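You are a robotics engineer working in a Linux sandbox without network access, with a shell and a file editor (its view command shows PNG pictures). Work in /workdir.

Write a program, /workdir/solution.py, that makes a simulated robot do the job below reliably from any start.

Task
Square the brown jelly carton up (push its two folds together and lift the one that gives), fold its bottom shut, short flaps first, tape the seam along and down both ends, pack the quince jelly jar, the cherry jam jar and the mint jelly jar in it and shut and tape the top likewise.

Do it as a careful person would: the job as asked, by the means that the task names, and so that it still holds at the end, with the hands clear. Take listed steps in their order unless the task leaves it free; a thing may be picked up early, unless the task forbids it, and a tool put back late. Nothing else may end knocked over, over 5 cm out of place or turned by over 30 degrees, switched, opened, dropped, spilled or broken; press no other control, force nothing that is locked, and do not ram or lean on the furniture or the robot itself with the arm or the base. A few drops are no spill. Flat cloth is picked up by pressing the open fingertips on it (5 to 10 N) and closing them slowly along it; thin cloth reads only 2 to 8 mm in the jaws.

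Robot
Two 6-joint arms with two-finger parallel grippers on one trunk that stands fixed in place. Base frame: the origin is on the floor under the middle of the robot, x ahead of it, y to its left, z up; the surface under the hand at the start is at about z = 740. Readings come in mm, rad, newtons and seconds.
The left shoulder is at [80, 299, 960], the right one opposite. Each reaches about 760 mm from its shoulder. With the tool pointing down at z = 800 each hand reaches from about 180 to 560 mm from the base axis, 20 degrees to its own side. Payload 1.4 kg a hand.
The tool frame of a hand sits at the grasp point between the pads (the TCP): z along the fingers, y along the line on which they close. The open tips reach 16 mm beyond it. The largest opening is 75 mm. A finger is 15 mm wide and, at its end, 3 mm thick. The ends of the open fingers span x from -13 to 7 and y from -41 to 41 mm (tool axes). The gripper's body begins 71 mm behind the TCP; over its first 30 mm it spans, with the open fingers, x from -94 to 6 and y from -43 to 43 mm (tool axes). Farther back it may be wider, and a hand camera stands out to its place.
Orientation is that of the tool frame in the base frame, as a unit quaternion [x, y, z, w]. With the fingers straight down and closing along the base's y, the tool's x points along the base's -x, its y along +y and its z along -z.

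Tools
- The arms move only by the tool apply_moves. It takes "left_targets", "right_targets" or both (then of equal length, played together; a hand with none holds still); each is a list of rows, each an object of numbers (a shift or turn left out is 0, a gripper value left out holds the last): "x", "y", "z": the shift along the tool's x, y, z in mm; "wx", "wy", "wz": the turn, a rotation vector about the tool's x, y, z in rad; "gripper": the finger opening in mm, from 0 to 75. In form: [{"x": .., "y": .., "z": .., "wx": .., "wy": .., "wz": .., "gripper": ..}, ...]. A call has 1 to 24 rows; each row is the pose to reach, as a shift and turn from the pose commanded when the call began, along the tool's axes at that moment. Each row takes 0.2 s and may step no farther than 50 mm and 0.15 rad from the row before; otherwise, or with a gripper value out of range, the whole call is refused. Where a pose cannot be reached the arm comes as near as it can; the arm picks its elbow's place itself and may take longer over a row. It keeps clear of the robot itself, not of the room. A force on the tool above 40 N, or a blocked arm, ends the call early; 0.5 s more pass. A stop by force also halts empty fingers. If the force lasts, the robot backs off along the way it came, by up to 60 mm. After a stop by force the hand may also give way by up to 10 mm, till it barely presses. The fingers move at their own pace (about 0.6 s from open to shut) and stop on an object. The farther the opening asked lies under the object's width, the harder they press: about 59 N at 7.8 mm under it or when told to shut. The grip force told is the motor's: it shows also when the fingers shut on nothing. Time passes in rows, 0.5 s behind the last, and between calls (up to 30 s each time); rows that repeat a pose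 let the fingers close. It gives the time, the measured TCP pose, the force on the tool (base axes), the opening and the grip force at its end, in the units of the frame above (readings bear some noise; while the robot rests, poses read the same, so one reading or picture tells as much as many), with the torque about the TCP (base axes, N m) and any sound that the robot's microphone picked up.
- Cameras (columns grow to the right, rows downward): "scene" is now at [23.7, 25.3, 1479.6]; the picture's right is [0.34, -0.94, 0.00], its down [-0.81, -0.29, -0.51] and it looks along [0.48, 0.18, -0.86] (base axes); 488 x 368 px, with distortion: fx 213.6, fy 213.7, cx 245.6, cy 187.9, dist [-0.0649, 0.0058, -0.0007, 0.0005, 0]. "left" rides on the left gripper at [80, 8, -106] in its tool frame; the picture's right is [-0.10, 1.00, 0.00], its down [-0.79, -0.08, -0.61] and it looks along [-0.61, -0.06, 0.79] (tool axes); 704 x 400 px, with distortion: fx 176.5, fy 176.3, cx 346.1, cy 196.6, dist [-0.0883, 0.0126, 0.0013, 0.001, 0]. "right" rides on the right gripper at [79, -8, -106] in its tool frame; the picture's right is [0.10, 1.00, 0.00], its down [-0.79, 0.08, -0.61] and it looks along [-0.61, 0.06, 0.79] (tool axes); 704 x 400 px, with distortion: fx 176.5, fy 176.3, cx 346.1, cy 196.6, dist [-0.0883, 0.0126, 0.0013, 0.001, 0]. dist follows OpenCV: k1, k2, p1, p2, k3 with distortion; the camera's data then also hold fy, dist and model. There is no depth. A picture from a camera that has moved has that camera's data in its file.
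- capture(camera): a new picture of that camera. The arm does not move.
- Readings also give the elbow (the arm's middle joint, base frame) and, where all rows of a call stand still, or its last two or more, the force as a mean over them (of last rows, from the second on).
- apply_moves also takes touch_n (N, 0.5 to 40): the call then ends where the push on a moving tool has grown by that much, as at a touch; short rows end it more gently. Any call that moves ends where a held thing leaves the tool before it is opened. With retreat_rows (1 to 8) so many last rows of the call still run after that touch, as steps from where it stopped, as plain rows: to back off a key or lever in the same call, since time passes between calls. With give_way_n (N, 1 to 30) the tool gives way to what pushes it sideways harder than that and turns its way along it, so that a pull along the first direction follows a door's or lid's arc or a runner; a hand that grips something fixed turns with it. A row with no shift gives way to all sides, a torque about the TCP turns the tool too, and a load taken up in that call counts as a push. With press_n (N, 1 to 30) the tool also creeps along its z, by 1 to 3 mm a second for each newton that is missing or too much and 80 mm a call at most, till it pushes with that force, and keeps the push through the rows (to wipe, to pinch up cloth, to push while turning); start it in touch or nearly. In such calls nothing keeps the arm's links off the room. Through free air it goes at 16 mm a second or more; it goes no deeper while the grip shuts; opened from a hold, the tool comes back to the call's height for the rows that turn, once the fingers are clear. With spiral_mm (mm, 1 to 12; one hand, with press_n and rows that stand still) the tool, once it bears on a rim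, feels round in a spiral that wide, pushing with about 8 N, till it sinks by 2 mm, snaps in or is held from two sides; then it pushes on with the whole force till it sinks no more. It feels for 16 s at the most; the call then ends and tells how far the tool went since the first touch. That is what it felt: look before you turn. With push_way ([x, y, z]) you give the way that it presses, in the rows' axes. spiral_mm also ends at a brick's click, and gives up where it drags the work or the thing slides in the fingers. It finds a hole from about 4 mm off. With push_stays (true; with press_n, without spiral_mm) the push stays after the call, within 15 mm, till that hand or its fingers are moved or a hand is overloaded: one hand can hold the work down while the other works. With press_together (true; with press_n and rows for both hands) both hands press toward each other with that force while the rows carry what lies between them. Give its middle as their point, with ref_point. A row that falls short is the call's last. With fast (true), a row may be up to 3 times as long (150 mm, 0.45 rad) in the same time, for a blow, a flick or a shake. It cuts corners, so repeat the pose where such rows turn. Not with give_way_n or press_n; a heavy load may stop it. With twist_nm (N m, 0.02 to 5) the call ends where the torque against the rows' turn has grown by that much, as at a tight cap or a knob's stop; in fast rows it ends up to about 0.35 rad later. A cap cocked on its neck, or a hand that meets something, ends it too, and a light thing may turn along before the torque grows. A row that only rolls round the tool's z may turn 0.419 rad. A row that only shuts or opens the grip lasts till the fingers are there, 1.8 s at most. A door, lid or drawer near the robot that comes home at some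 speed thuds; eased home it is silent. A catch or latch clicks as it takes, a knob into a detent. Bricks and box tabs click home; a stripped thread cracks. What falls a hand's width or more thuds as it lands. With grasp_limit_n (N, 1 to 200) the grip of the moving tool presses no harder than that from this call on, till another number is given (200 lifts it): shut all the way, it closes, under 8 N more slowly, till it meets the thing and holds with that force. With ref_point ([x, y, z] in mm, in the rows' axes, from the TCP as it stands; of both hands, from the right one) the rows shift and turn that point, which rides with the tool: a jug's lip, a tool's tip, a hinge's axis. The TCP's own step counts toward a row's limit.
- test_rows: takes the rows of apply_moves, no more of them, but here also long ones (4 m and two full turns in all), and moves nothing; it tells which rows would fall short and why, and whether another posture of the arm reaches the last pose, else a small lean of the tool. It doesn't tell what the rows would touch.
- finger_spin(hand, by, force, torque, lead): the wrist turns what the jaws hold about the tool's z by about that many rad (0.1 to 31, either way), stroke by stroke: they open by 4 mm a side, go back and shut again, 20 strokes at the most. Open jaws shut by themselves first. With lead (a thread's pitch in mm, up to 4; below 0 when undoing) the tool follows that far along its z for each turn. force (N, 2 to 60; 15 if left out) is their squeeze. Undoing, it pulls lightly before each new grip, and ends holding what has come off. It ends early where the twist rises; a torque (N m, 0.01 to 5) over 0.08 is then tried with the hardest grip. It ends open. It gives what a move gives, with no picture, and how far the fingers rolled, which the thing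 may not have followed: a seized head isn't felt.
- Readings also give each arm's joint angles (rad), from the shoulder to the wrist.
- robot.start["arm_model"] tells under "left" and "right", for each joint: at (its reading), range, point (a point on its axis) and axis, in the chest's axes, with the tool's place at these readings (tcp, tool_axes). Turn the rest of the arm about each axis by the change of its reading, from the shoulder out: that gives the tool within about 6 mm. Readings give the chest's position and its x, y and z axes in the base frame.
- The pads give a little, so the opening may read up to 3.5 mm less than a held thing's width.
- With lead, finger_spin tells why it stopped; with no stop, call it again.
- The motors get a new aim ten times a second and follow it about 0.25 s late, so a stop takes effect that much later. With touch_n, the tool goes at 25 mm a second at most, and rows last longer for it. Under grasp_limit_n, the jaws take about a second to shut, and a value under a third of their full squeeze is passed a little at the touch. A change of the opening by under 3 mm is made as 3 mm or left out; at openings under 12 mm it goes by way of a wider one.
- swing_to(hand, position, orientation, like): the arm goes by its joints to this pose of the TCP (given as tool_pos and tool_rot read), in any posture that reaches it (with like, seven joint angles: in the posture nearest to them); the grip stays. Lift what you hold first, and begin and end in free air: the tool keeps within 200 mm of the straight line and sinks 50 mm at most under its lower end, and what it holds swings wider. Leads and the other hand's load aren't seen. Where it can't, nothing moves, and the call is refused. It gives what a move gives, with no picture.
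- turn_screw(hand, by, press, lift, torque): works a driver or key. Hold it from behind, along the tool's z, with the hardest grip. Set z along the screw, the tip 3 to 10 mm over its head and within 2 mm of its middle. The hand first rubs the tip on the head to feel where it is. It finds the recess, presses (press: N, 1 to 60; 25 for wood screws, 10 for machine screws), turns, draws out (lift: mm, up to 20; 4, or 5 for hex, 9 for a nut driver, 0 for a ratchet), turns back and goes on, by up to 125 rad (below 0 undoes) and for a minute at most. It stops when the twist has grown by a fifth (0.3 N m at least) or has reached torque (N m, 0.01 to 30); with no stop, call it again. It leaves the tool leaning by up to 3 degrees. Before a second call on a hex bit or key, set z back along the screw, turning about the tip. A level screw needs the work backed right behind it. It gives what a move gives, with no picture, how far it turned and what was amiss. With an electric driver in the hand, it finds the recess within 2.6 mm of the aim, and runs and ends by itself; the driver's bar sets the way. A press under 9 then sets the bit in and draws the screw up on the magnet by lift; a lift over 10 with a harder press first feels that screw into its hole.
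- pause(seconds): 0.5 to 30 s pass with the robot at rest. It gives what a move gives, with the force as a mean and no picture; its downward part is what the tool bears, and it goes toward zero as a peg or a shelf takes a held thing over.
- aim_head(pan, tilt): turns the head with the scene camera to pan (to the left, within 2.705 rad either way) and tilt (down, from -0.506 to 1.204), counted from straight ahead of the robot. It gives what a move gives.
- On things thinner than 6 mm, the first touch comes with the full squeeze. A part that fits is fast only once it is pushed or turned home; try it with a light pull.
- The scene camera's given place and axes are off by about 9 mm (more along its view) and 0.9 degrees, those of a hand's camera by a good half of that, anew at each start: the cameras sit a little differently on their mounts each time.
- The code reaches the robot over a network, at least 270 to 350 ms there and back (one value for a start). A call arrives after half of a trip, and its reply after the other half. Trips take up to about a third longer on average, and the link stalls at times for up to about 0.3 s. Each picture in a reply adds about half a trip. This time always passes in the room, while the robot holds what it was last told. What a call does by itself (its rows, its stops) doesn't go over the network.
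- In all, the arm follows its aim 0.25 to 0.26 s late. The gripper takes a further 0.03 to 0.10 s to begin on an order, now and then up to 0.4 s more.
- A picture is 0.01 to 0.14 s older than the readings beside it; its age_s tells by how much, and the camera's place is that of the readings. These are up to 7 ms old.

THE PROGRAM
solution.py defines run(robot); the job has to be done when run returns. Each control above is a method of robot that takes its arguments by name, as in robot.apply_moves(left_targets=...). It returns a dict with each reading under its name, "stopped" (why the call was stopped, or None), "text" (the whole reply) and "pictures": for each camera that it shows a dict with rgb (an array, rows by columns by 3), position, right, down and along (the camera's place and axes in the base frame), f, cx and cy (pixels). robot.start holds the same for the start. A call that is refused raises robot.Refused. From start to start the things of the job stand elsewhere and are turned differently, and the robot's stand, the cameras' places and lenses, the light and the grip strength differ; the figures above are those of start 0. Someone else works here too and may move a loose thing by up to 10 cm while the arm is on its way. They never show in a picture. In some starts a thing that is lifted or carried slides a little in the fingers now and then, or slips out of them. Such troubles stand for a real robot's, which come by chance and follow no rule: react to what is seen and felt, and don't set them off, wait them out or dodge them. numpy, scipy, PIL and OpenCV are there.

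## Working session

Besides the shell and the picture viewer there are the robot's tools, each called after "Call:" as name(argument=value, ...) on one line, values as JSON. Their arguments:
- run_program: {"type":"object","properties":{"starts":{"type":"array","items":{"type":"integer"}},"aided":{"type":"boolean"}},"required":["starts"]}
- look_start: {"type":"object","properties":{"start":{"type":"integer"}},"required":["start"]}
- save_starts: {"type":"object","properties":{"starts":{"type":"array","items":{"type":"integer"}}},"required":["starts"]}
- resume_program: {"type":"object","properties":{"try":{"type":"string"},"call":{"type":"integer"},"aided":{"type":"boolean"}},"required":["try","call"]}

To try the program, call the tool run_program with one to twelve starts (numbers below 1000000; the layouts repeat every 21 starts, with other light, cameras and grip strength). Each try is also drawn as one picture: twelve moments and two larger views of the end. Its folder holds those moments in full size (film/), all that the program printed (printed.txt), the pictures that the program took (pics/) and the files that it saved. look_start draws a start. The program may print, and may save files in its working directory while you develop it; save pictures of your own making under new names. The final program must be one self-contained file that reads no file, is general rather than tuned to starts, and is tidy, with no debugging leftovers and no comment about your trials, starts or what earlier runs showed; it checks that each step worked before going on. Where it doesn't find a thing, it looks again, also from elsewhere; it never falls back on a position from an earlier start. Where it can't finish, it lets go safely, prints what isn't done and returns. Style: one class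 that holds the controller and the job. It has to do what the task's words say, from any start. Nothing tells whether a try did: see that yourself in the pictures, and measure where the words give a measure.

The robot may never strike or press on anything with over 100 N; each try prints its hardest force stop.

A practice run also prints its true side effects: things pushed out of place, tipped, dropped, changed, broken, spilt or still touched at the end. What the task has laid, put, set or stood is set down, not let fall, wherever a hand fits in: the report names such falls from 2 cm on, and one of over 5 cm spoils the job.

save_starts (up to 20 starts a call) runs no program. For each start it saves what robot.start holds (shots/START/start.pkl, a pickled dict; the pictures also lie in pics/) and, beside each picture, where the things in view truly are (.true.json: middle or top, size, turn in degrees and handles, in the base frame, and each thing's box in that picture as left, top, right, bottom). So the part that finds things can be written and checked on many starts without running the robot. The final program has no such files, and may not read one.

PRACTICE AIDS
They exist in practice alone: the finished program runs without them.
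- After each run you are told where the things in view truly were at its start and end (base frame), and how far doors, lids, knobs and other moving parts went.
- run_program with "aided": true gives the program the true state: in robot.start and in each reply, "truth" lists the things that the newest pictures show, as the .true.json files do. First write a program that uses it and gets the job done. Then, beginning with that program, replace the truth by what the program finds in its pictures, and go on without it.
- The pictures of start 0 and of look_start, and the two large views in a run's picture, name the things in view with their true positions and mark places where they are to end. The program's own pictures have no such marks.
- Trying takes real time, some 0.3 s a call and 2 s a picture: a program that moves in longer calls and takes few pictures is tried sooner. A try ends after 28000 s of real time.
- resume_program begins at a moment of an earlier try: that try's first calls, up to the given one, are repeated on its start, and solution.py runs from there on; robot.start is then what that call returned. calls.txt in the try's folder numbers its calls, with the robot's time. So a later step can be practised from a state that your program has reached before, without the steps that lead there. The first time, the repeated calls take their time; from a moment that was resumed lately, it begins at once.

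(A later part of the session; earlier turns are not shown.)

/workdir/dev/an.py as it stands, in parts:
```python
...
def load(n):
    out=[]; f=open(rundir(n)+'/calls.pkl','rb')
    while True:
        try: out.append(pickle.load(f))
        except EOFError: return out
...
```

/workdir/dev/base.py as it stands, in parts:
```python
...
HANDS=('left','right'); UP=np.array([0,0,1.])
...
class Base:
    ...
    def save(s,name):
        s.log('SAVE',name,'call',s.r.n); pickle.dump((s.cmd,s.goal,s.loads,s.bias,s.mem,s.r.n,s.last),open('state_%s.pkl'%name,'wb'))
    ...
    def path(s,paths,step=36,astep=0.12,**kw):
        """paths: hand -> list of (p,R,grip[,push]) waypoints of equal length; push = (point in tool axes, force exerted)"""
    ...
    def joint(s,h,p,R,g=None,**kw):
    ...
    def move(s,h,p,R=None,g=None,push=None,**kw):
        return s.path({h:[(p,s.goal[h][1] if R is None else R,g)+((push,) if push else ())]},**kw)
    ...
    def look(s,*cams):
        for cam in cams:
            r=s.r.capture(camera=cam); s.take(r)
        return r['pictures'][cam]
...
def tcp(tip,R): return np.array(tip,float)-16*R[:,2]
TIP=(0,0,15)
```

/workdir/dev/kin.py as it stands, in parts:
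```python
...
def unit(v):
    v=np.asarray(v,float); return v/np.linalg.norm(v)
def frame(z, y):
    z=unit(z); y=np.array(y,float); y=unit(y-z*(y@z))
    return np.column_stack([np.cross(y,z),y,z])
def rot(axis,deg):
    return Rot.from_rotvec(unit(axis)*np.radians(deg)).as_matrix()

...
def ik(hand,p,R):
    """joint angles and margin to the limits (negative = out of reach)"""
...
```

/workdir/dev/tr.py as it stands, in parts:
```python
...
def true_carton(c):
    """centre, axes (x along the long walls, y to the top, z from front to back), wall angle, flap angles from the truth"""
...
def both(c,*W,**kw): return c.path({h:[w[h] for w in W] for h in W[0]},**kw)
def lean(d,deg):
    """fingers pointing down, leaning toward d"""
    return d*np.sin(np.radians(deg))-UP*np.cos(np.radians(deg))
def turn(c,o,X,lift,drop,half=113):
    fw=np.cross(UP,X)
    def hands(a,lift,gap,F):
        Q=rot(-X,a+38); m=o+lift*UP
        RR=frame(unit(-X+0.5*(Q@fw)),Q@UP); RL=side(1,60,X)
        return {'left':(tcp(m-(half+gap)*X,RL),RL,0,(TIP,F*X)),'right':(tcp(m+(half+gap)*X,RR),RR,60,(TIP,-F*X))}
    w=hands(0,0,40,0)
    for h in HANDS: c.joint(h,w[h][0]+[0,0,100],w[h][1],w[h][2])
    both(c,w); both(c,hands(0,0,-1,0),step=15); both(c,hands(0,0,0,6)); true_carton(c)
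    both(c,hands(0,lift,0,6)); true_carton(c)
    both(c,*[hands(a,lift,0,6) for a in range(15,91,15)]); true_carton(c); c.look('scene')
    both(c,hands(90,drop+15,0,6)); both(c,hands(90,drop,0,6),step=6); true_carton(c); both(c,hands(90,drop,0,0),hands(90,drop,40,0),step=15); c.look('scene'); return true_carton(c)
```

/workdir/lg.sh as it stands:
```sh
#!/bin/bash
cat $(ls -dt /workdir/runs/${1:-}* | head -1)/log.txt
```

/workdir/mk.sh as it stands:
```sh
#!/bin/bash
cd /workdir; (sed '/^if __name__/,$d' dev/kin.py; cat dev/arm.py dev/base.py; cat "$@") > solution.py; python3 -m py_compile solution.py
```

```bash
cd /workdir && cat shots/6/pics/000_scene.true.json | python3 -c "
import json,sys
d=json.load(sys.stdin)
for t in (d if isinstance(d,list) else d.get('things',d)): print(t)
" | cut -c1-420; python3 v.py 016 2 1.6 '*scene' | tail -1; ls runs/016_start6/pics runs/017_start6/pics runs/016_start6/film
```

```text
{'name': 'quince jelly jar', 'centre': [517.0, 249.0, 776.0], 'size': [54.0, 54.0, 72.0], 'yaw': 7.0, 'tilt': 0, 'foot_top_z': [740.0, 812.0]}
{'name': 'brown jelly carton inside', 'top': [435.0, 36.0, 818.0], 'size': [208.0, 138.0], 'yaw': -104.0}
{'name': 'cherry jam jar', 'centre': [635.0, -6.0, 776.0], 'size': [54.0, 54.0, 72.0], 'yaw': -33.0, 'tilt': 0, 'foot_top_z': [740.0, 812.0], 'box': [221, 144, 236, 166]}
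{'name': 'mint jelly jar', 'centre': [336.0, -267.0, 776.0], 'size': [54.0, 54.0, 72.0], 'yaw': -78.0, 'tilt': 0, 'foot_top_z': [740.0, 812.0], 'box': [303, 206, 324, 229]}
{'name': 'brown jelly carton back bottom flap', 'centre': [356.0, -99.0, 751.0], 'handles': [[318.0, -126.0, 751.0]], 'moves': 'turns', 'axis': [-0.24, -0.97, 0.0], 'pivot': [393.0, -108.0, 751.0], 'now': 0.0, 'shut_open': [90.0, 0.0], 'box': [229, 207, 294, 235]}
{'name': 'brown jelly carton left bottom flap', 'centre': [404.0, 80.0, 748.0], 'handles': [[369.0, 63.0, 749.0]], 'moves': 'turns', 'axis': [-0.24, -0.97, 0.03], 'pivot': [441.0, 70.0, 748.0], 'now': 0.0, 'shut_open': [90.0, 0.0], 'box': [186, 201, 231, 225]}
{'name': 'brown jelly carton back wall', 'centre': [442.0, -121.0, 751.0], 'moves': 'turns', 'axis': [-0.97, 0.24, 0.0], 'pivot': [415.0, -227.0, 749.0], 'now': 178.0, 'shut_open': [90.0, 0.0], 'box': [232, 182, 296, 215]}
{'name': 'brown jelly carton front bottom flap', 'centre': [392.0, 46.0, 742.0], 'handles': [[372.0, 88.0, 742.0]], 'moves': 'turns', 'axis': [0.24, 0.97, 0.0], 'pivot': [429.0, 37.0, 742.0], 'now': 0.0, 'shut_open': [90.0, 0.0], 'box': [186, 207, 248, 230]}
{'name': 'brown jelly carton left wall', 'centre': [487.0, 59.0, 748.0], 'moves': 'turns', 'axis': [-0.97, 0.24, 0.0], 'pivot': [468.0, -14.0, 749.0], 'now': 2.0, 'shut_open': [90.0, 0.0], 'box': [191, 180, 236, 206]}
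{'name': 'brown jelly carton back top flap', 'centre': [528.0, -142.0, 751.0], 'handles': [[557.0, -149.0, 751.0]], 'moves': 'turns', 'axis': [0.24, 0.97, 0.0], 'pivot': [491.0, -133.0, 751.0], 'now': 0.0, 'shut_open': [90.0, 0.0], 'box': [237, 167, 295, 190]}
{'name': 'brown jelly carton left top flap', 'centre': [569.0, 38.0, 748.0], 'handles': [[598.0, 31.0, 748.0]], 'moves': 'turns', 'axis': [0.24, 0.97, -0.03], 'pivot': [532.0, 48.0, 748.0], 'now': 0.0, 'shut_open': [90.0, 0.0], 'box': [199, 164, 238, 183]}
{'name': 'blue tape gun', 'centre': [539.0, -406.0, 769.0], 'size': [307.0, 125.0, 58.0], 'yaw': 10.0, 'tilt': 0, 'foot_top_z': [740.0, 798.0], 'handles': [[450.0, -439.0, 769.0]], 'box': [312, 149, 361, 202]}
/workdir/runs/016_start6 7 (2356, 1562, 3)
runs/016_start6/film:
00_98s.png
01_98s.png
02_112s.png
03_112s.png
04_120s.png
05_126s.png
06_137s.png
07_148s.png
08_156s.png
09_157s.png
10_162s.png
11_162s.png

runs/016_start6/pics:
075_scene.json
075_scene.png
079_right.json
079_right.png
087_scene.json
087_scene.png
100_scene.json
100_scene.png
104_scene.json
104_scene.png
115_scene.json
115_scene.png
117_scene.json
117_scene.png
119_scene.json
119_scene.png

runs/017_start6/pics:
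099_left.json
099_left.png
100_right.json
100_right.png
111_left.json
111_left.png
112_right.json
112_right.png
```

View /workdir/start0/pics/000_scene.png

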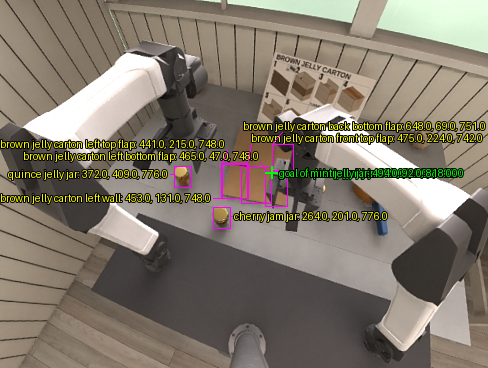

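```bash
cd /workdir && ls tmp pics | head -80; python3 v.py 017 2 1.0 099 100 111 112
```

```text
pics:

tmp:
calib.pkl
m.png
m1.png
/workdir/runs/017_start6 4 (800, 1408, 3)
```

View /workdir/tmp/m.png

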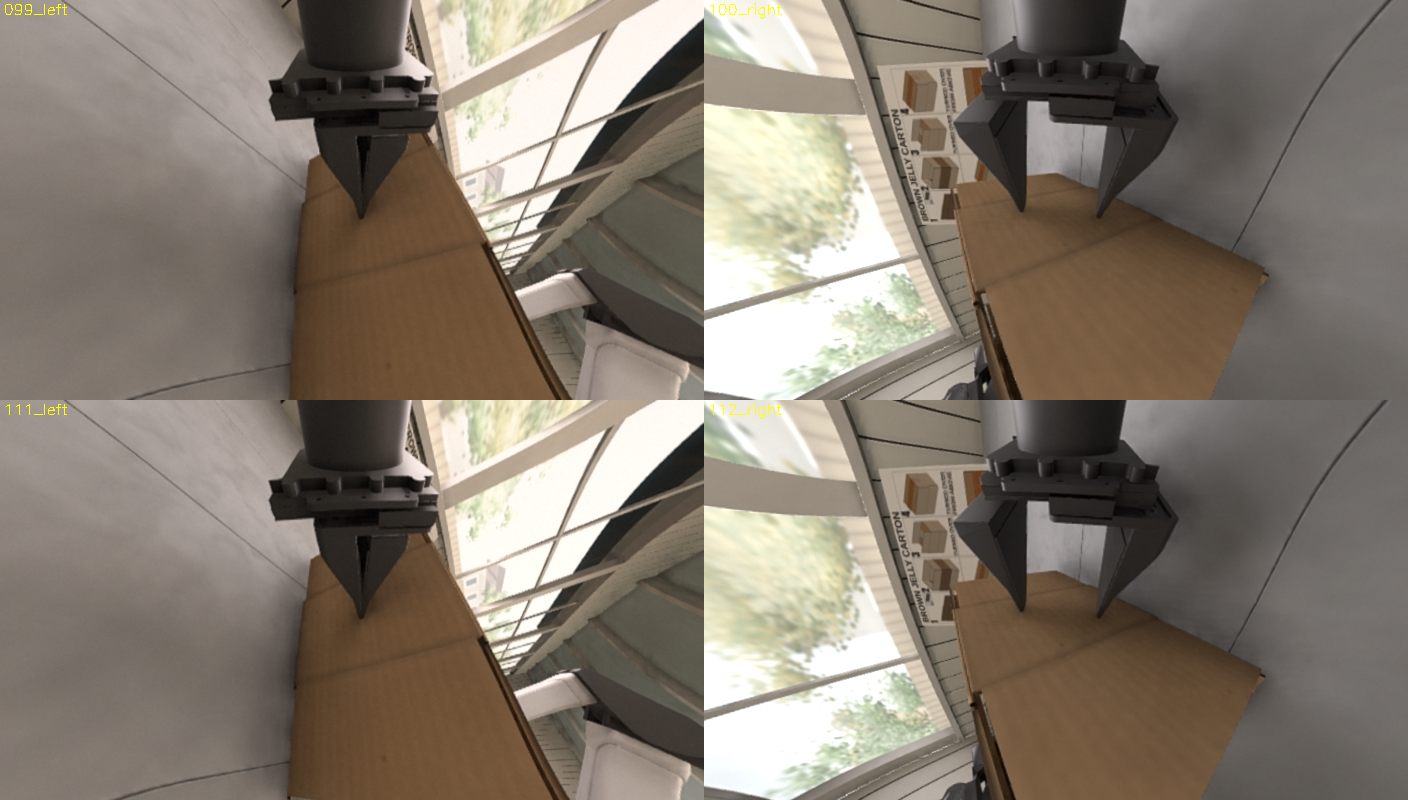

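```bash
cd /workdir && ls runs/002_start1/pics runs/003_start6/pics runs/004_start6/pics| grep png | head -60; python3 v.py 002 3 0.7 '*'
```

```text
000_left.png
000_right.png
000_scene.png
000_left.png
000_right.png
000_scene.png
002_left.png
004_left.png
008_right.png
010_right.png
014_scene.png
000_left.png
000_right.png
000_scene.png
005_left.png
007_left.png
010_left.png
014_right.png
016_right.png
018_right.png
021_right.png
025_right.pngTraceback (most recent call last):
  File "/workdir/v.py", line 17, in <module>
    h=max(i.shape[0] for i in ims); w=max(i.shape[1] for i in ims); rows=(len(ims)+cols-1)//cols
ValueError: max() iterable argument is empty
```

View /workdir/tmp/m.png

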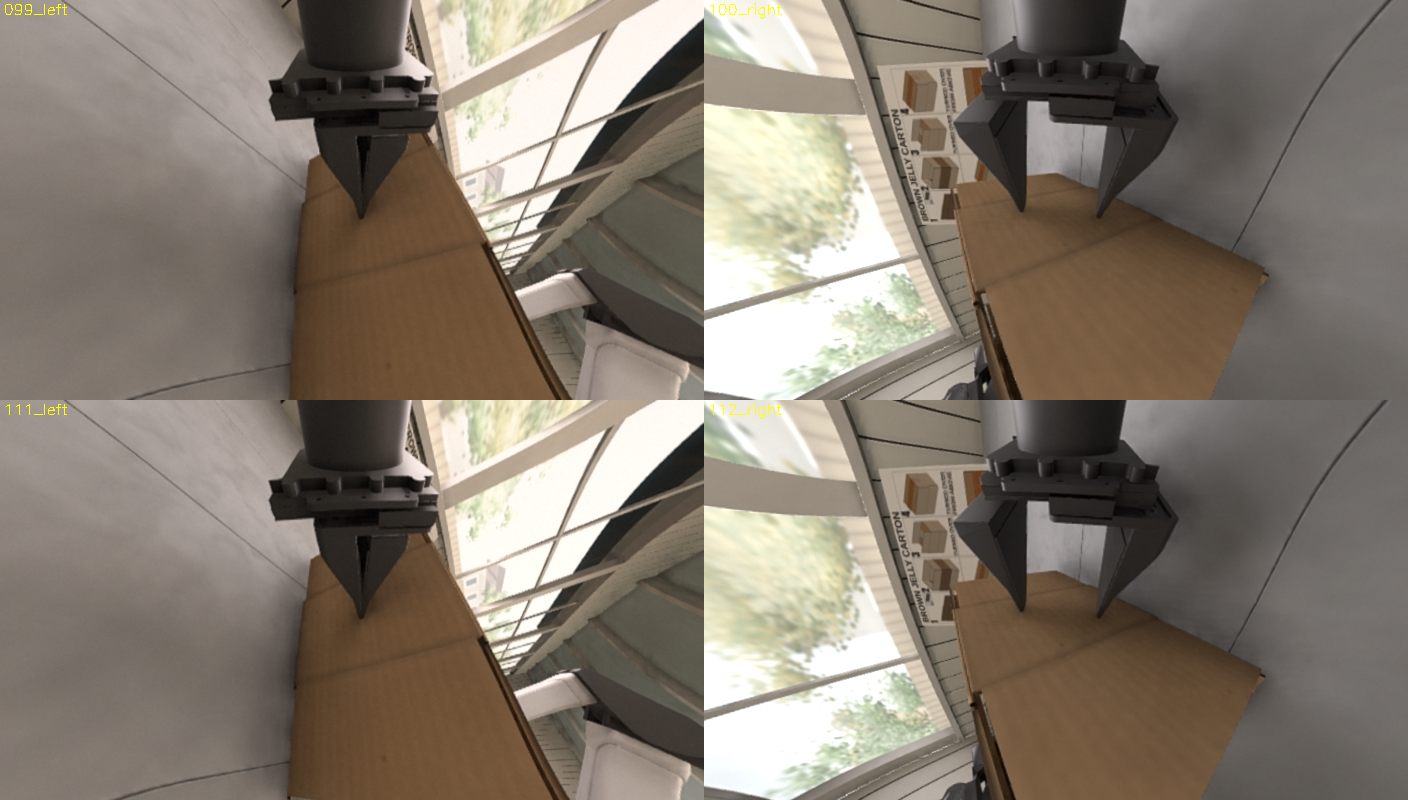

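```bash
cd /workdir && python3 v.py 003 2 1.0 002 004 008 010
```

```text
/workdir/runs/003_start6 4 (800, 1408, 3)
```

View /workdir/tmp/m.png

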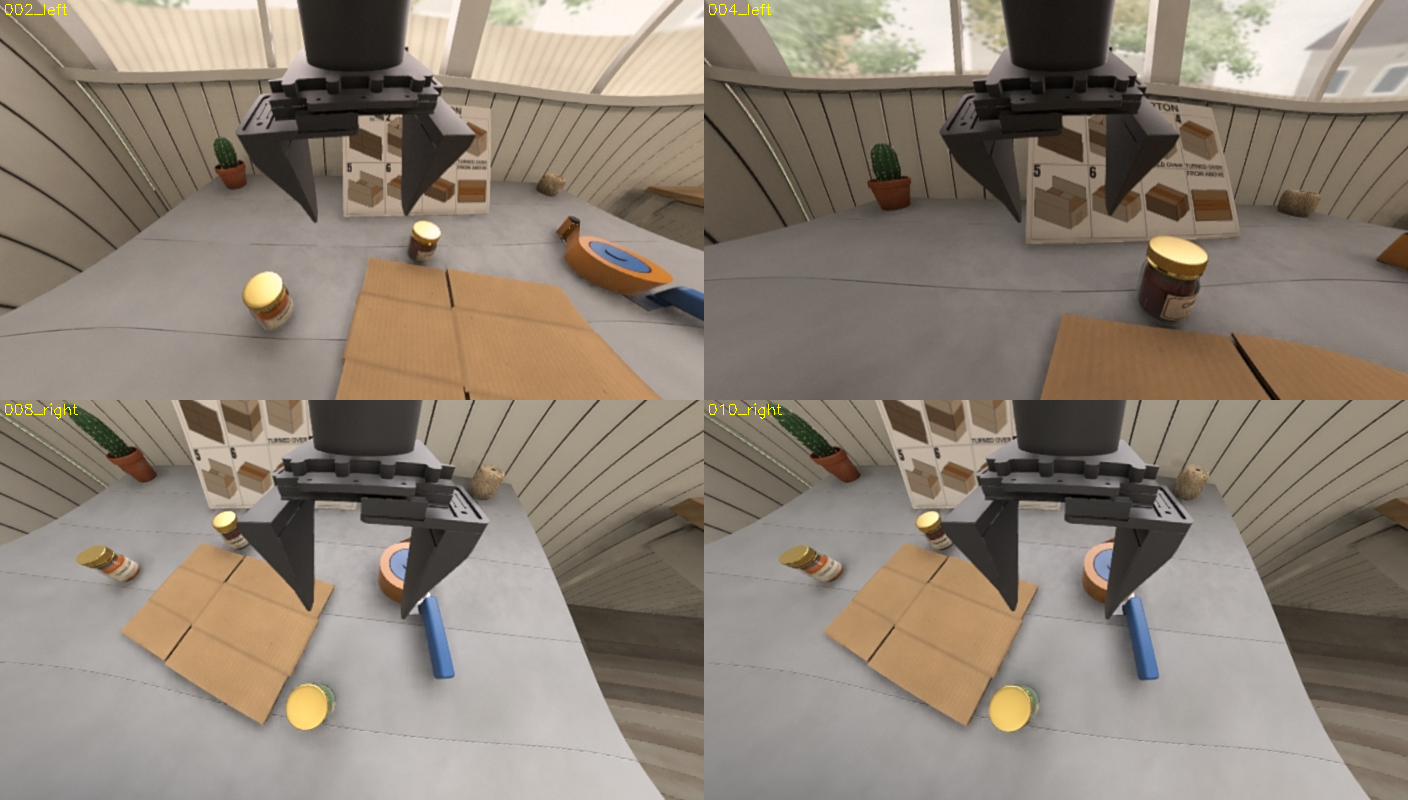

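```bash
cd /workdir && cat > dev/s3.py <<'EOF'
import sys; sys.path.insert(0,'dev')
from kin import *
UP=np.array([0,0,1.])
def pose(h,o,X,a,beta,half=113):
    s=1 if h=='left' else -1; Q=rot(-X,a); dn=Q@-UP; i=s*X; b=np.radians(beta)
    z=i*np.cos(b)+dn*np.sin(b); x=dn*np.cos(b)-i*np.sin(b)
    R=np.column_stack([x,np.cross(z,x),z]); return o-half*i-16*z,R
X=np.array([0,-1.,0])
for beta in(10,20,30):
  for x0 in(350,400,450):
    for z in(815,866,915):
        ok=[a for a in range(-90,91,5) if all(ik(h,*pose(h,np.array([x0,0,z]),X,a,beta))[1]>0.1 for h in('left','right'))]
        print(beta,x0,z,ok[:1],ok[-1:],len(ok))
print(ik('left',*pose('left',np.array([400,0,850]),X,0,20)))
EOF
python3 dev/s3.py
```

```text
10 350 815 [-45] [60] 22
10 350 866 [-55] [55] 23
10 350 915 [-70] [50] 25
10 400 815 [-55] [50] 22
10 400 866 [-65] [45] 23
10 400 915 [-75] [40] 24
10 450 815 [-65] [40] 22
10 450 866 [-70] [40] 23
10 450 915 [-80] [35] 24
20 350 815 [-45] [55] 21
20 350 866 [-55] [50] 22
20 350 915 [-60] [45] 22
20 400 815 [-55] [45] 21
20 400 866 [-65] [40] 22
20 400 915 [-75] [35] 23
20 450 815 [-65] [35] 21
20 450 866 [-70] [30] 21
20 450 915 [-80] [25] 22
30 350 815 [-50] [50] 21
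30 350 866 [-50] [45] 20
30 350 915 [-55] [40] 20
30 400 815 [-55] [40] 20
30 400 866 [-65] [35] 21
30 400 915 [-70] [30] 21
30 450 815 [-60] [35] 20
30 450 866 [-70] [30] 21
30 450 915 [-75] [20] 20
(array([ 0.09064881,  0.4626263 ,  2.09158941,  0.34360842,  0.36017705,
       -1.31103335]), np.float64(0.3251770489331548))
```

```bash
cd /workdir && python3 - <<'EOF'
s=open('dev/tr.py').read()
s=s[:s.index('def turn(')]+'''def clamp(o,X,a,gap,F,beta=20,half=111.5,g=60):
    w={}
    for h,s in(('left',1),('right',-1)):
        dn=rot(-X,a)@-UP; i=s*X; b=np.radians(beta); z=i*np.cos(b)+dn*np.sin(b); x=dn*np.cos(b)-i*np.sin(b)
        R=np.column_stack([x,np.cross(z,x),z]); w[h]=(tcp(o-(half+gap)*i,R),R,g,(TIP,F*i))
    return w
def turn(c,o,X,top,end,F=8,a0=-50):
    w=clamp(o,X,a0,40,0)
    for h in HANDS: c.joint(h,w[h][0]+[0,0,100],w[h][1],w[h][2])
    both(c,w); both(c,clamp(o,X,a0,0,0),step=15); both(c,clamp(o,X,a0,0,F)); true_carton(c)
    at=lambda z:np.array([o[0],o[1],z])
    both(c,clamp(o+20*UP,X,a0,0,F),step=10); true_carton(c)
    both(c,clamp(at(top),X,a0,0,F),step=15); true_carton(c)
    both(c,*[clamp(at(top),X,a0+a,0,F) for a in range(15,91,15)]); true_carton(c); c.look('scene')
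    both(c,clamp(at(end+15),X,a0+90,0,F)); both(c,clamp(at(end),X,a0+90,0,F),step=6); true_carton(c)
    both(c,clamp(at(end),X,a0+90,0,0),clamp(at(end),X,a0+90,40,0),step=15); c.look('scene'); return true_carton(c)
'''
open('dev/tr.py','w').write(s)
EOF
cat > dev/e13.py <<'EOF'
def run(robot):
    c=Base(robot,6,('016','square2')); c.quiet=True
    o,C,t=true_carton(c); X=C[:,0].copy(); X[2]=0
    c.move('right',c.goal['right'][0]+[0,-120,0]); c.move('left',c.goal['left'][0]+[0,0,100])
    c.quiet=False
    o,C,t=turn(c,o,X,905,866)
    c.save('stood')
EOF
./mk.sh dev/tr.py dev/e13.py
```

```text
(no output)
```

Call:
resume_program(try="016_start6", call=68, aided=true)

```text
start 6: the program ran to its end; ended at 143 s after 14 calls; force stops 0; side effects: jelly carton back is still touched; jelly carton back top is still touched; picture: runs/018_start6/film.png
truly, at the start (base frame, mm): quince jelly jar middle [517.0, 249.0, 776.0], turned 7.0 degrees; brown jelly carton inside top [435.0, 36.0, 818.0], turned -104.0 degrees; cherry jam jar middle [635.0, -6.0, 776.0], turned -33.0 degrees; mint jelly jar middle [336.0, -267.0, 776.0], turned -78.0 degrees; brown jelly carton back bottom flap middle [356.0, -99.0, 751.0], turned to 0.0 degrees (shut 90.0, open 0.0); brown jelly carton left bottom flap middle [404.0, 80.0, 748.0], turned to 0.0 degrees (shut 90.0, open 0.0); brown jelly carton back wall middle [442.0, -121.0, 751.0], turned to 178.0 degrees (shut 90.0, open 0.0); brown jelly carton front bottom flap middle [392.0, 46.0, 742.0], turned to 0.0 degrees (shut 90.0, open 0.0); brown jelly carton left wall middle [487.0, 59.0, 748.0], turned to 2.0 degrees (shut 90.0, open 0.0); brown jelly carton back top flap middle [528.0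, -142.0, 751.0], turned to 0.0 degrees (shut 90.0, open 0.0); brown jelly carton left top flap middle [569.0, 38.0, 748.0], turned to 0.0 degrees (shut 90.0, open 0.0); blue tape gun middle [539.0, -406.0, 769.0], turned 10.0 degrees
truly, at the end (base frame, mm): brown jelly carton middle [391.0, 64.0, 742.0], turned -95.0 degrees; quince jelly jar middle [300.0, 559.0, 776.0], turned 7.0 degrees; brown jelly carton inside top [347.0, 68.0, 818.0], turned -95.0 degrees; cherry jam jar middle [397.0, 558.0, 776.0], turned 8.0 degrees; mint jelly jar middle [273.0, -598.0, 776.0], turned -79.0 degrees; brown jelly carton back wall middle [382.0, -47.0, 846.0], turned to 138.2 degrees (shut 90.0, open 0.0); brown jelly carton right wall middle [377.0, -103.0, 792.0], turned to 41.8 degrees (shut 90.0, open 0.0); brown jelly carton back top flap middle [470.0, -54.0, 845.0], turned to 1.6 degrees (shut 90.0, open 0.0); brown jelly carton right top flap middle [462.0, -109.0, 792.0], turned to 0.3 degrees (shut 90.0, open 0.0); brown jelly carton left top flap middle [480.0, 112.0, 795.0], turned to -0.0 degrees (shut 90.0, open 0.0); brown jelly carton left wall middle [396.0, 119.0, 795.0], turned to 41.8 degrees (shut 90.0, open 0.0); brown jelly carton back bottom flap middle [293.0, -40.0, 846.0], turned to 0.2 degrees (shut 90.0, open 0.0); brown jelly carton right bottom flap middle [293.0, -95.0, 792.0], turned to -0.0 degrees (shut 90.0, open 0.0); brown jelly carton left bottom flap middle [311.0, 126.0, 795.0], turned to 0.0 degrees (shut 90.0, open 0.0); brown jelly carton front bottom flap middle [303.0, 71.0, 742.0], turned to 0.2 degrees (shut 90.0, open 0.0); blue tape gun middle [539.0, -406.0, 769.0], turned 10.0 degrees
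truly, parts that move: brown jelly carton back bottom flap turns from 90 (shut) to 0 (open) degrees: 0 at the start, 0 to 0.2 on the way, 0.2 at the end; brown jelly carton left bottom flap turns from 90 (shut) to 0 (open) degrees: 0 at the start, 0 to 0 on the way, 0 at the end; brown jelly carton back wall turns from 90 (shut) to 0 (open) degrees: 178 at the start, 92 to 178 on the way, 138.2 at the end; brown jelly carton front bottom flap turns from 90 (shut) to 0 (open) degrees: 0 at the start, 0 to 0.2 on the way, 0.2 at the end; brown jelly carton left wall turns from 90 (shut) to 0 (open) degrees: 2 at the start, 2 to 88 on the way, 41.8 at the end; brown jelly carton back top flap turns from 90 (shut) to 0 (open) degrees: 0 at the start, 0 to 6.2 on the way, 1.6 at the end; brown jelly carton left top flap turns from 90 (shut) to 0 (open) degrees: 0 at the start, 0 to 0 on the way, -0 at the end; brown jelly carton right wall turns from 90 (shut) to 0 (open) degrees: 82.7 at the start, 41.8 to 88 on the way, 41.8 at the end
```

```bash
cd /workdir && ./lg.sh; python3 v.py L 2 1.5 '*scene'
```

```text
  CARTON [408.  50. 818.] X [-0.01 -1.    0.  ] Y [ 1.   -0.01  0.  ] open 82.7 bb=0 bt=0 fb=0 lb=0 lt=-0 rb=-0 rt=-0
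UNREACHABLE left [405.15152933 217.03352422 921.5626541 ] [-0.17381403  0.17651082  2.34770906  0.30837803  0.27454644 -2.22061837]
#71 r [ 402 -116  922] err [ 3 -4 -3] [ 0  1 -1] F [-1  0 -4] [-1 -2  0] g 60.5
LIMIT left [406. 225. 826.] [-0.19  0.49  2.45 -0.15  0.31 -2.07] -0.01
LIMIT left [405. 217. 822.] [-0.18  0.54  2.43 -0.13  0.27 -2.23] -0.17
#72 l [405 217 822] err [-4  0 -6] [-2  9  2] F [ 2  2 -3] [ 0 -1 -1] g 60.2
#72 r [ 402 -116  822] err [ 0  0 -2] [0 0 0] F [ 0 -2  3] [0 0 0] g 60.5
#73 l [405 177 822] err [3 4 0] [0 0 1] F [1 5 0] [0 2 0] g 60.2
#73 r [403 -76 822] err [ 6 -5 -1] [ 0  0 -1] F [-1 -2  1] [ 0 -3  1] g 60.5
#74 l [405 177 822] err [2 2 1] [ 0 -1  0] F [-1  8  0] [1 9 1] g 60.2
#74 r [403 -76 822] err [ 5 -2  0] [ 0  0 -1] F [ 0 -9 -2] [ 1 -9 -1] g 60.2
  CARTON [411.  50. 819.] X [ 0.02 -1.   -0.  ] Y [1.   0.02 0.  ] open 88.0 bb=0 bt=0 fb=0 lb=0 lt=-0 rb=-0 rt=-0
#75 l [405 177 842] err [ 0  1 -4] [0 0 0] F [ 1  6 -5] [ 2  8 -1] g 60.2
#75 r [403 -76 842] err [ 4 -3 -6] [ 0  1 -1] F [ 1 -8 -2] [ 2 -8 -2] g 60.2
  CARTON [410.  49. 833.] X [ 0.02 -1.   -0.  ] Y [ 1.    0.02 -0.02] open 88.0 bb=0 bt=0 fb=0 lb=0 lt=-0 rb=-0 rt=-0
#76 l [405 177 909] err [ 2  1 -7] [1 1 0] F [ 1  8 -3] [ 3  6 -3] g 60.2
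#76 r [403 -76 909] err [ 3 -3 -6] [ 0  1 -1] F [ 1 -8 -2] [ 1 -9 -2] g 60.2
  CARTON [411.  49. 898.] X [ 0.01 -1.    0.01] Y [ 1.    0.01 -0.03] open 87.9 bb=0 bt=0 fb=0 lb=0 lt=-0 rb=-0 rt=-0
LIMIT left [412. 177. 910.] [ 0.02  0.82  1.34  1.62  0.33 -1.74] -0.08
LIMIT left [412. 177. 909.] [ 0.02  0.88  1.26  1.71  0.33 -1.74] -0.18
LIMIT left [413. 177. 909.] [ 0.02  0.95  1.18  1.81  0.33 -1.73] -0.28
#77 l [413 177 909] err [ 41 -21 -18] [ -4 -16   1] F [-6 -1  0] [0 0 1] g 60.2
#77 r [410 -76 909] err [-3 18 15] [ 4 -2  2] F [-4  1  1] [1 0 1] g 60.5
  CARTON [389.  33. 818.] X [-0.16 -0.99  0.  ] Y [ 0.99 -0.16  0.  ] open 82.1 bb=0 bt=0 fb=0 lb=0 lt=-0 rb=-0 rt=-0
LIMIT left [413. 177. 885.] [ 0.02  0.98  1.21  1.74  0.33 -1.73] -0.21
#79 l [413 177 885] err [ 33 -20 -13] [ -4 -13   1] F [-8 -3  1] [1 0 0] g 60.2
#79 r [410 -76 885] err [ 1 22 37] [ 7 -3  2] F [ 0 -1  6] [2 1 5] g 59.8
LIMIT left [413. 177. 880.] [ 0.02  0.99  1.22  1.73  0.33 -1.73] -0.19
LIMIT left [413. 177. 875.] [ 0.02  1.    1.22  1.72  0.33 -1.73] -0.18
LIMIT left [413. 177. 870.] [ 0.02  1.01  1.22  1.7   0.33 -1.73] -0.17
#80 l [413 177 870] err [ 29 -19  -5] [ -4 -11   1] F [-3 -1  3] [1 1 1] g 60.2
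#80 r [410 -76 870] err [ 2 23 49] [ 9 -2  1] F [-4 -2 12] [1 0 8] g 59.8
  CARTON [391.  36. 820.] X [-0.16 -0.99 -0.  ] Y [ 0.99 -0.16 -0.02] open 84.7 bb=0 bt=6 fb=0 lb=0 lt=-0 rb=-0 rt=-0
LIMIT left [413. 177. 870.] [-0.02  1.01  1.22  1.7   0.41 -1.73] -0.17
LIMIT left [413. 190. 870.] [-0.05  1.03  1.2   1.76  0.43 -1.79] -0.23
LIMIT left [413. 204. 870.] [-0.08  1.05  1.17  1.82  0.45 -1.84] -0.28
LIMIT left [413. 217. 870.] [-0.11  1.07  1.14  1.87  0.48 -1.89] -0.34
#81 l [413 217 870] err [ 50   6 -38] [  2 -20   0] F [ 6  2 -2] [0 0 1] g 60.2
#81 r [ 410 -116  870] err [ 1 -1  9] [ 2  2 -1] F [ 4 -2  0] [ 1 -1  3] g 60.2
  CARTON [386.   9. 794.] X [-0.08 -1.   -0.  ] Y [ 1.   -0.08  0.01] open 41.8 bb=0 bt=2 fb=0 lb=0 lt=-0 rb=-0 rt=0
SAVE stood call 82
/workdir/runs/018_start6 2 (552, 1464, 3)
```

View /workdir/tmp/m.png

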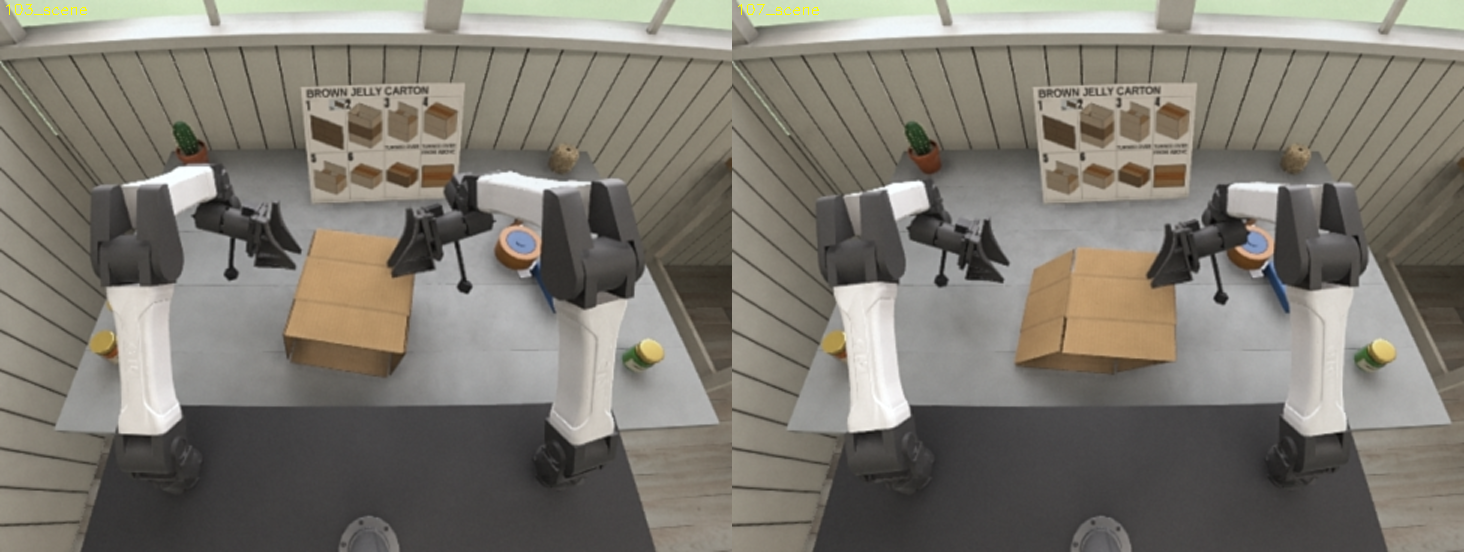

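```bash
cd /workdir && python3 - <<'EOF'
s=open('dev/tr.py').read()
s=s[:s.index('def turn(')]+'''def turn(c,o,X,o2,X2,top,by,a0,F=8,keep=False):
    w=clamp(o,X,a0,30,0)
    if not keep:
        for h in HANDS: c.joint(h,w[h][0]+[0,0,100],w[h][1],w[h][2])
    both(c,w); both(c,clamp(o,X,a0,0,0),step=15); both(c,clamp(o,X,a0,0,F)); true_carton(c)
    at=lambda p,z:np.array([p[0],p[1],z]); o2=np.array(o2,float)
    both(c,clamp(o+10*UP,X,a0,0,F),clamp(at(o,top),X,a0,0,F),step=15)
    both(c,*[clamp(at(o+(o2-o)*k,top),unit(X+(X2-X)*k),a0+by*k,0,F) for k in np.linspace(0,1,7)[1:]]); true_carton(c)
    both(c,clamp(o2+15*UP,X2,a0+by,0,F)); both(c,clamp(o2,X2,a0+by,0,F),step=6); true_carton(c)
    both(c,clamp(o2,X2,a0+by,0,0),clamp(o2,X2,a0+by,30,0),step=15); return true_carton(c)
'''
open('dev/tr.py','w').write(s)
EOF
cat > dev/e13.py <<'EOF'
def run(robot):
    c=Base(robot,6,('016','square2')); c.quiet=True
    o,C,t=true_carton(c); X=C[:,0].copy(); X[2]=0; X2=np.array([0,-1.,0])
    c.move('right',c.goal['right'][0]+[0,-120,0]); c.move('left',c.goal['left'][0]+[0,0,100])
    o,C,t=turn(c,o,X,[400,0,818],X2,840,0,-20); X=C[:,0].copy(); X[2]=0
    o,C,t=turn(c,o,X,[390,0,866],X2,905,90,-52,keep=True); c.look('scene')
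    both(c,clamp(o,X2,38,60,0),clamp(o+40*UP,X2,0,70,0))
    c.save('stood')
    X=C[:,0].copy(); X[2]=0
    def short(a,out=0,r=58,F=0):
        w={}
        for h,s in(('left',1),('right',-1)):
            t=np.radians(a); i=s*X; way=UP*np.cos(t)+i*np.sin(t); n=UP*np.sin(t)-i*np.cos(t)
            z=lean(i,np.interp(a,[0,90,140],[60,45,30])); R=frame(z,np.cross(z,-i))
            w[h]=(tcp(o+46.75*UP-110*i+r*way+(3+out)*n,R),R,20,(TIP,-F*n))
        return w
    both(c,short(0,30))
    c.quiet=False
    for A in((0,15,30,45),(60,75,90)):
        both(c,*[short(a,F=min(2,a/30)) for a in A]); true_carton(c)
    both(c,short(80),short(60),short(40),short(25,10)); true_carton(c); c.look('scene')
    both(c,*[short(a,F=2) for a in(60,80,100,115)]); true_carton(c)
    both(c,short(100),short(80),short(60),short(40,10)); true_carton(c)
    both(c,*[short(a,F=2) for a in(60,80,100,120,130,140)]); true_carton(c); c.look('scene')
    both(c,short(120),short(100),short(80),short(70,10),short(50,20,70)); true_carton(c); c.look('scene')
    c.save('shorts')
EOF
./mk.sh dev/tr.py dev/e13.py
```

```text
(no output)
```

Call:
resume_program(try="016_start6", call=68, aided=true)

```text
start 6: the program ran to its end; ended at 171 s after 33 calls; force stops 0; side effects: none; picture: runs/019_start6/film.png
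truly, at the start (base frame, mm): quince jelly jar middle [517.0, 249.0, 776.0], turned 7.0 degrees; brown jelly carton inside top [435.0, 36.0, 818.0], turned -104.0 degrees; cherry jam jar middle [635.0, -6.0, 776.0], turned -33.0 degrees; mint jelly jar middle [336.0, -267.0, 776.0], turned -78.0 degrees; brown jelly carton back bottom flap middle [356.0, -99.0, 751.0], turned to 0.0 degrees (shut 90.0, open 0.0); brown jelly carton left bottom flap middle [404.0, 80.0, 748.0], turned to 0.0 degrees (shut 90.0, open 0.0); brown jelly carton back wall middle [442.0, -121.0, 751.0], turned to 178.0 degrees (shut 90.0, open 0.0); brown jelly carton front bottom flap middle [392.0, 46.0, 742.0], turned to 0.0 degrees (shut 90.0, open 0.0); brown jelly carton left wall middle [487.0, 59.0, 748.0], turned to 2.0 degrees (shut 90.0, open 0.0); brown jelly carton back top flap middle [528.0, -142.0, 751.0], turned to 0.0 degrees (shut 90.0, open 0.0); brown jelly carton left top flap middle [569.0, 38.0, 748.0], turned to 0.0 degrees (shut 90.0, open 0.0); blue tape gun middle [539.0, -406.0, 769.0], turned 10.0 degrees
truly, at the end (base frame, mm): brown jelly carton middle [349.0, 136.0, 742.0], turned -76.0 degrees; quince jelly jar middle [300.0, 559.0, 776.0], turned 7.0 degrees; brown jelly carton inside top [305.0, 126.0, 818.0], turned -76.0 degrees; cherry jam jar middle [397.0, 558.0, 776.0], turned 8.0 degrees; mint jelly jar middle [273.0, -598.0, 776.0], turned -79.0 degrees; brown jelly carton back wall middle [376.0, 25.0, 842.0], turned to 140.0 degrees (shut 90.0, open 0.0); brown jelly carton right wall middle [389.0, -27.0, 790.0], turned to 40.0 degrees (shut 90.0, open 0.0); brown jelly carton back bottom flap middle [290.0, 4.0, 842.0], turned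 to 0.0 degrees (shut 90.0, open 0.0); brown jelly carton back top flap middle [463.0, 46.0, 842.0], turned to 0.3 degrees (shut 90.0, open 0.0); brown jelly carton left wall middle [336.0, 189.0, 793.0], turned to 40.0 degrees (shut 90.0, open 0.0); brown jelly carton right bottom flap middle [307.0, -48.0, 790.0], turned to 0.0 degrees (shut 90.0, open 0.0); brown jelly carton right top flap middle [472.0, -7.0, 790.0], turned to -0.1 degrees (shut 90.0, open 0.0); brown jelly carton left top flap middle [418.0, 209.0, 794.0], turned to -0.6 degrees (shut 90.0, open 0.0); brown jelly carton left bottom flap middle [253.0, 168.0, 793.0], turned to 0.0 degrees (shut 90.0, open 0.0); brown jelly carton front bottom flap middle [263.0, 115.0, 742.0], turned to 0.7 degrees (shut 90.0, open 0.0); blue tape gun middle [539.0, -406.0, 769.0], turned 10.0 degrees
truly, parts that move: brown jelly carton back bottom flap turns from 90 (shut) to 0 (open) degrees: 0 at the start, 0 to 0 on the way, 0 at the end; brown jelly carton left bottom flap turns from 90 (shut) to 0 (open) degrees: 0 at the start, 0 to 0 on the way, 0 at the end; brown jelly carton back wall turns from 90 (shut) to 0 (open) degrees: 178 at the start, 91.3 to 178 on the way, 140 at the end; brown jelly carton front bottom flap turns from 90 (shut) to 0 (open) degrees: 0 at the start, 0 to 0.7 on the way, 0.7 at the end; brown jelly carton left wall turns from 90 (shut) to 0 (open) degrees: 2 at the start, 2 to 88.7 on the way, 40 at the end; brown jelly carton back top flap turns from 90 (shut) to 0 (open) degrees: 0 at the start, 0 to 0.3 on the way, 0.3 at the end; brown jelly carton left top flap turns from 90 (shut) to 0 (open) degrees: 0 at the start, -1.6 to 0 on the way, -0.6 at the end; brown jelly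 carton right wall turns from 90 (shut) to 0 (open) degrees: 82.7 at the start, 21.4 to 88.7 on the way, 40 at the end
```

```bash
cd /workdir && ./lg.sh; python3 v.py L 2 2 '*scene:100,70,400,290'
```

```text
  CARTON [408.  50. 818.] X [-0.01 -1.    0.  ] Y [ 1.   -0.01  0.  ] open 82.7 bb=0 bt=0 fb=0 lb=0 lt=-0 rb=-0 rt=-0
LIMIT left [407. 207. 923.] [-0.12  0.33  1.98  0.89  0.36 -2.07] -0.01
LIMIT left [407. 207. 890.] [-0.12  0.4   2.04  0.77  0.36 -2.07] -0.01
LIMIT left [407. 207. 857.] [-0.12  0.48  2.08  0.64  0.36 -2.07] -0.01
LIMIT left [407. 207. 823.] [-0.12  0.57  2.11  0.52  0.36 -2.07] -0.01
  CARTON [404.  41. 854.] X [ 0.07 -0.94  0.34] Y [1.   0.08 0.03] open 51.4 bb=0 bt=0 fb=0 lb=0 lt=-0 rb=-0 rt=-0
  CARTON [393.  -1. 860.] X [ 0.05 -0.92  0.4 ] Y [1.   0.06 0.02] open 50.3 bb=0 bt=0 fb=0 lb=0 lt=-0 rb=-0 rt=-0
  CARTON [397.  -5. 852.] X [ 0.08 -0.93  0.35] Y [1.   0.09 0.  ] open 48.4 bb=0 bt=0 fb=0 lb=0 lt=-0 rb=-0 rt=-0
  CARTON [399.  -9. 813.] X [ 0.09 -1.   -0.  ] Y [1.   0.09 0.  ] open 67.9 bb=0 bt=0 fb=0 lb=0 lt=-0 rb=0 rt=-0
LIMIT left [383. 116. 817.] [ 0.25  0.74  2.74 -1.54  0.68 -1.31] -0.01
LIMIT left [383. 116. 817.] [ 0.28  0.73  2.73 -1.56  0.61 -1.31] -0.02
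  CARTON [404. -10. 819.] X [ 0.11 -0.99 -0.  ] Y [0.99 0.11 0.  ] open 88.6 bb=0 bt=0 fb=0 lb=0 lt=-0 rb=0 rt=-0
  CARTON [375.   9. 879.] X [ 0.34 -0.79  0.52] Y [ 0.94  0.34 -0.09] open 45.8 bb=0 bt=0 fb=0 lb=0 lt=-1 rb=0 rt=-0
  CARTON [380.  17. 852.] X [ 0.29 -0.87  0.39] Y [ 0.96  0.29 -0.07] open 31.5 bb=0 bt=0 fb=0 lb=0 lt=-1 rb=0 rt=-0
  CARTON [371.  50. 800.] X [ 0.23 -0.97 -0.  ] Y [0.97 0.23 0.  ] open 48.9 bb=0 bt=0 fb=1 lb=0 lt=-1 rb=0 rt=-0
LIMIT left [381. 210. 827.] [-0.1   1.    1.45  1.58  0.47 -1.87] -0.04
LIMIT left [374. 236. 805.] [-0.18  1.08  1.43  1.61  0.52 -1.97] -0.08
LIMIT left [374. 238. 812.] [-0.18  0.99  1.52  1.54  0.52 -2.02] -0.0
LIMIT left [373. 240. 818.] [-0.19  0.92  1.6   1.47  0.51 -2.07] -0.01
LIMIT left [372. 241. 825.] [-0.2   0.84  1.68  1.41  0.5  -2.12] -0.06
LIMIT left [372. 243. 832.] [-0.22  0.77  1.75  1.34  0.49 -2.17] -0.11
LIMIT left [371. 245. 839.] [-0.23  0.71  1.82  1.28  0.48 -2.23] -0.17
LIMIT left [371. 246. 846.] [-0.24  0.64  1.89  1.23  0.47 -2.29] -0.24
SAVE stood call 90
#92 l [351 131 900] err [-2  0 -3] [0 1 0] F [-2  0  0] [-1  1  1] g 19.6
#92 r [390 -32 900] err [-2  1  0] [0 0 0] F [ 0 -1  1] [ 0 -1  1] g 20.3
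  CARTON [371.  50. 801.] X [ 0.23 -0.97 -0.01] Y [0.97 0.23 0.  ] open 49.4 bb=0 bt=0 fb=1 lb=0 lt=-1 rb=0 rt=-0
#93 l [356 111 861] err [-4  5 -7] [1 2 0] F [-2  1 -1] [0 0 1] g 19.6
#93 r [386 -12 861] err [ 0 -4 -3] [-1  0  0] F [-1 -2  1] [ 0 -1  2] g 20.3
  CARTON [373.  45. 792.] X [ 0.24 -0.97 -0.  ] Y [0.97 0.24 0.  ] open 39.6 bb=0 bt=0 fb=1 lb=0 lt=-1 rb=0 rt=-0
#94 l [345 157 914] err [ 0 -1 -3] [0 0 0] F [ 1 -2 -3] [ 1 -2 -3] g 19.6
#94 r [397 -58 914] err [ 0 -1 -4] [0 1 0] F [5 1 0] [ 0  1 -1] g 20.3
  CARTON [370.  54. 801.] X [ 0.24 -0.97 -0.01] Y [0.97 0.24 0.  ] open 49.3 bb=0 bt=0 fb=1 lb=0 lt=-1 rb=0 rt=-0
#96 l [355 114 838] err [-5  7 -6] [1 2 0] F [-4  2  0] [-1  1  2] g 19.6
#96 r [386 -14 838] err [ 1 -8 -4] [-1  0  0] F [ 1 -1  2] [0 0 2] g 20.3
  CARTON [371.  50. 779.] X [ 0.24 -0.97 -0.  ] Y [0.97 0.24 0.  ] open 27.9 bb=0 bt=0 fb=1 lb=0 lt=-1 rb=0 rt=-0
#97 l [349 143 909] err [ 3 -1  0] [0 0 0] F [ 2 -1  0] [ 1  0 -1] g 19.6
#97 r [393 -43 909] err [-1  0 -4] [0 0 0] F [ 2  0 -2] [ 0  1 -2] g 20.3
  CARTON [367.  68. 799.] X [ 0.24 -0.97 -0.01] Y [0.97 0.24 0.  ] open 47.0 bb=0 bt=0 fb=1 lb=0 lt=-1 rb=0 rt=-0
#98 l [353 126 818] err [-6  8 -6] [2 1 1] F [-2  0  0] [0 0 1] g 19.6
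#98 r [389 -26 818] err [ 1 -8 -2] [-1  0 -1] F [1 1 1] [0 0 2] g 20.3
  CARTON [368.  61. 773.] X [ 0.24 -0.97 -0.07] Y [0.97 0.24 0.01] open 21.4 bb=0 bt=0 fb=1 lb=0 lt=-1 rb=0 rt=-0
#100 l [351 131 920] err [-1 -1 -3] [0 0 0] F [ 2 -1 -1] [ 1 -1 -2] g 19.6
#100 r [390 -32 920] err [ 0 -2 -1] [0 0 0] F [1 0 0] [0 0 0] g 20.3
  CARTON [363.  81. 792.] X [ 0.24 -0.97 -0.  ] Y [0.97 0.24 0.  ] open 40.0 bb=0 bt=0 fb=1 lb=0 lt=-1 rb=0 rt=-0
SAVE shorts call 101
/workdir/runs/019_start6 4 (880, 1200, 3)
```

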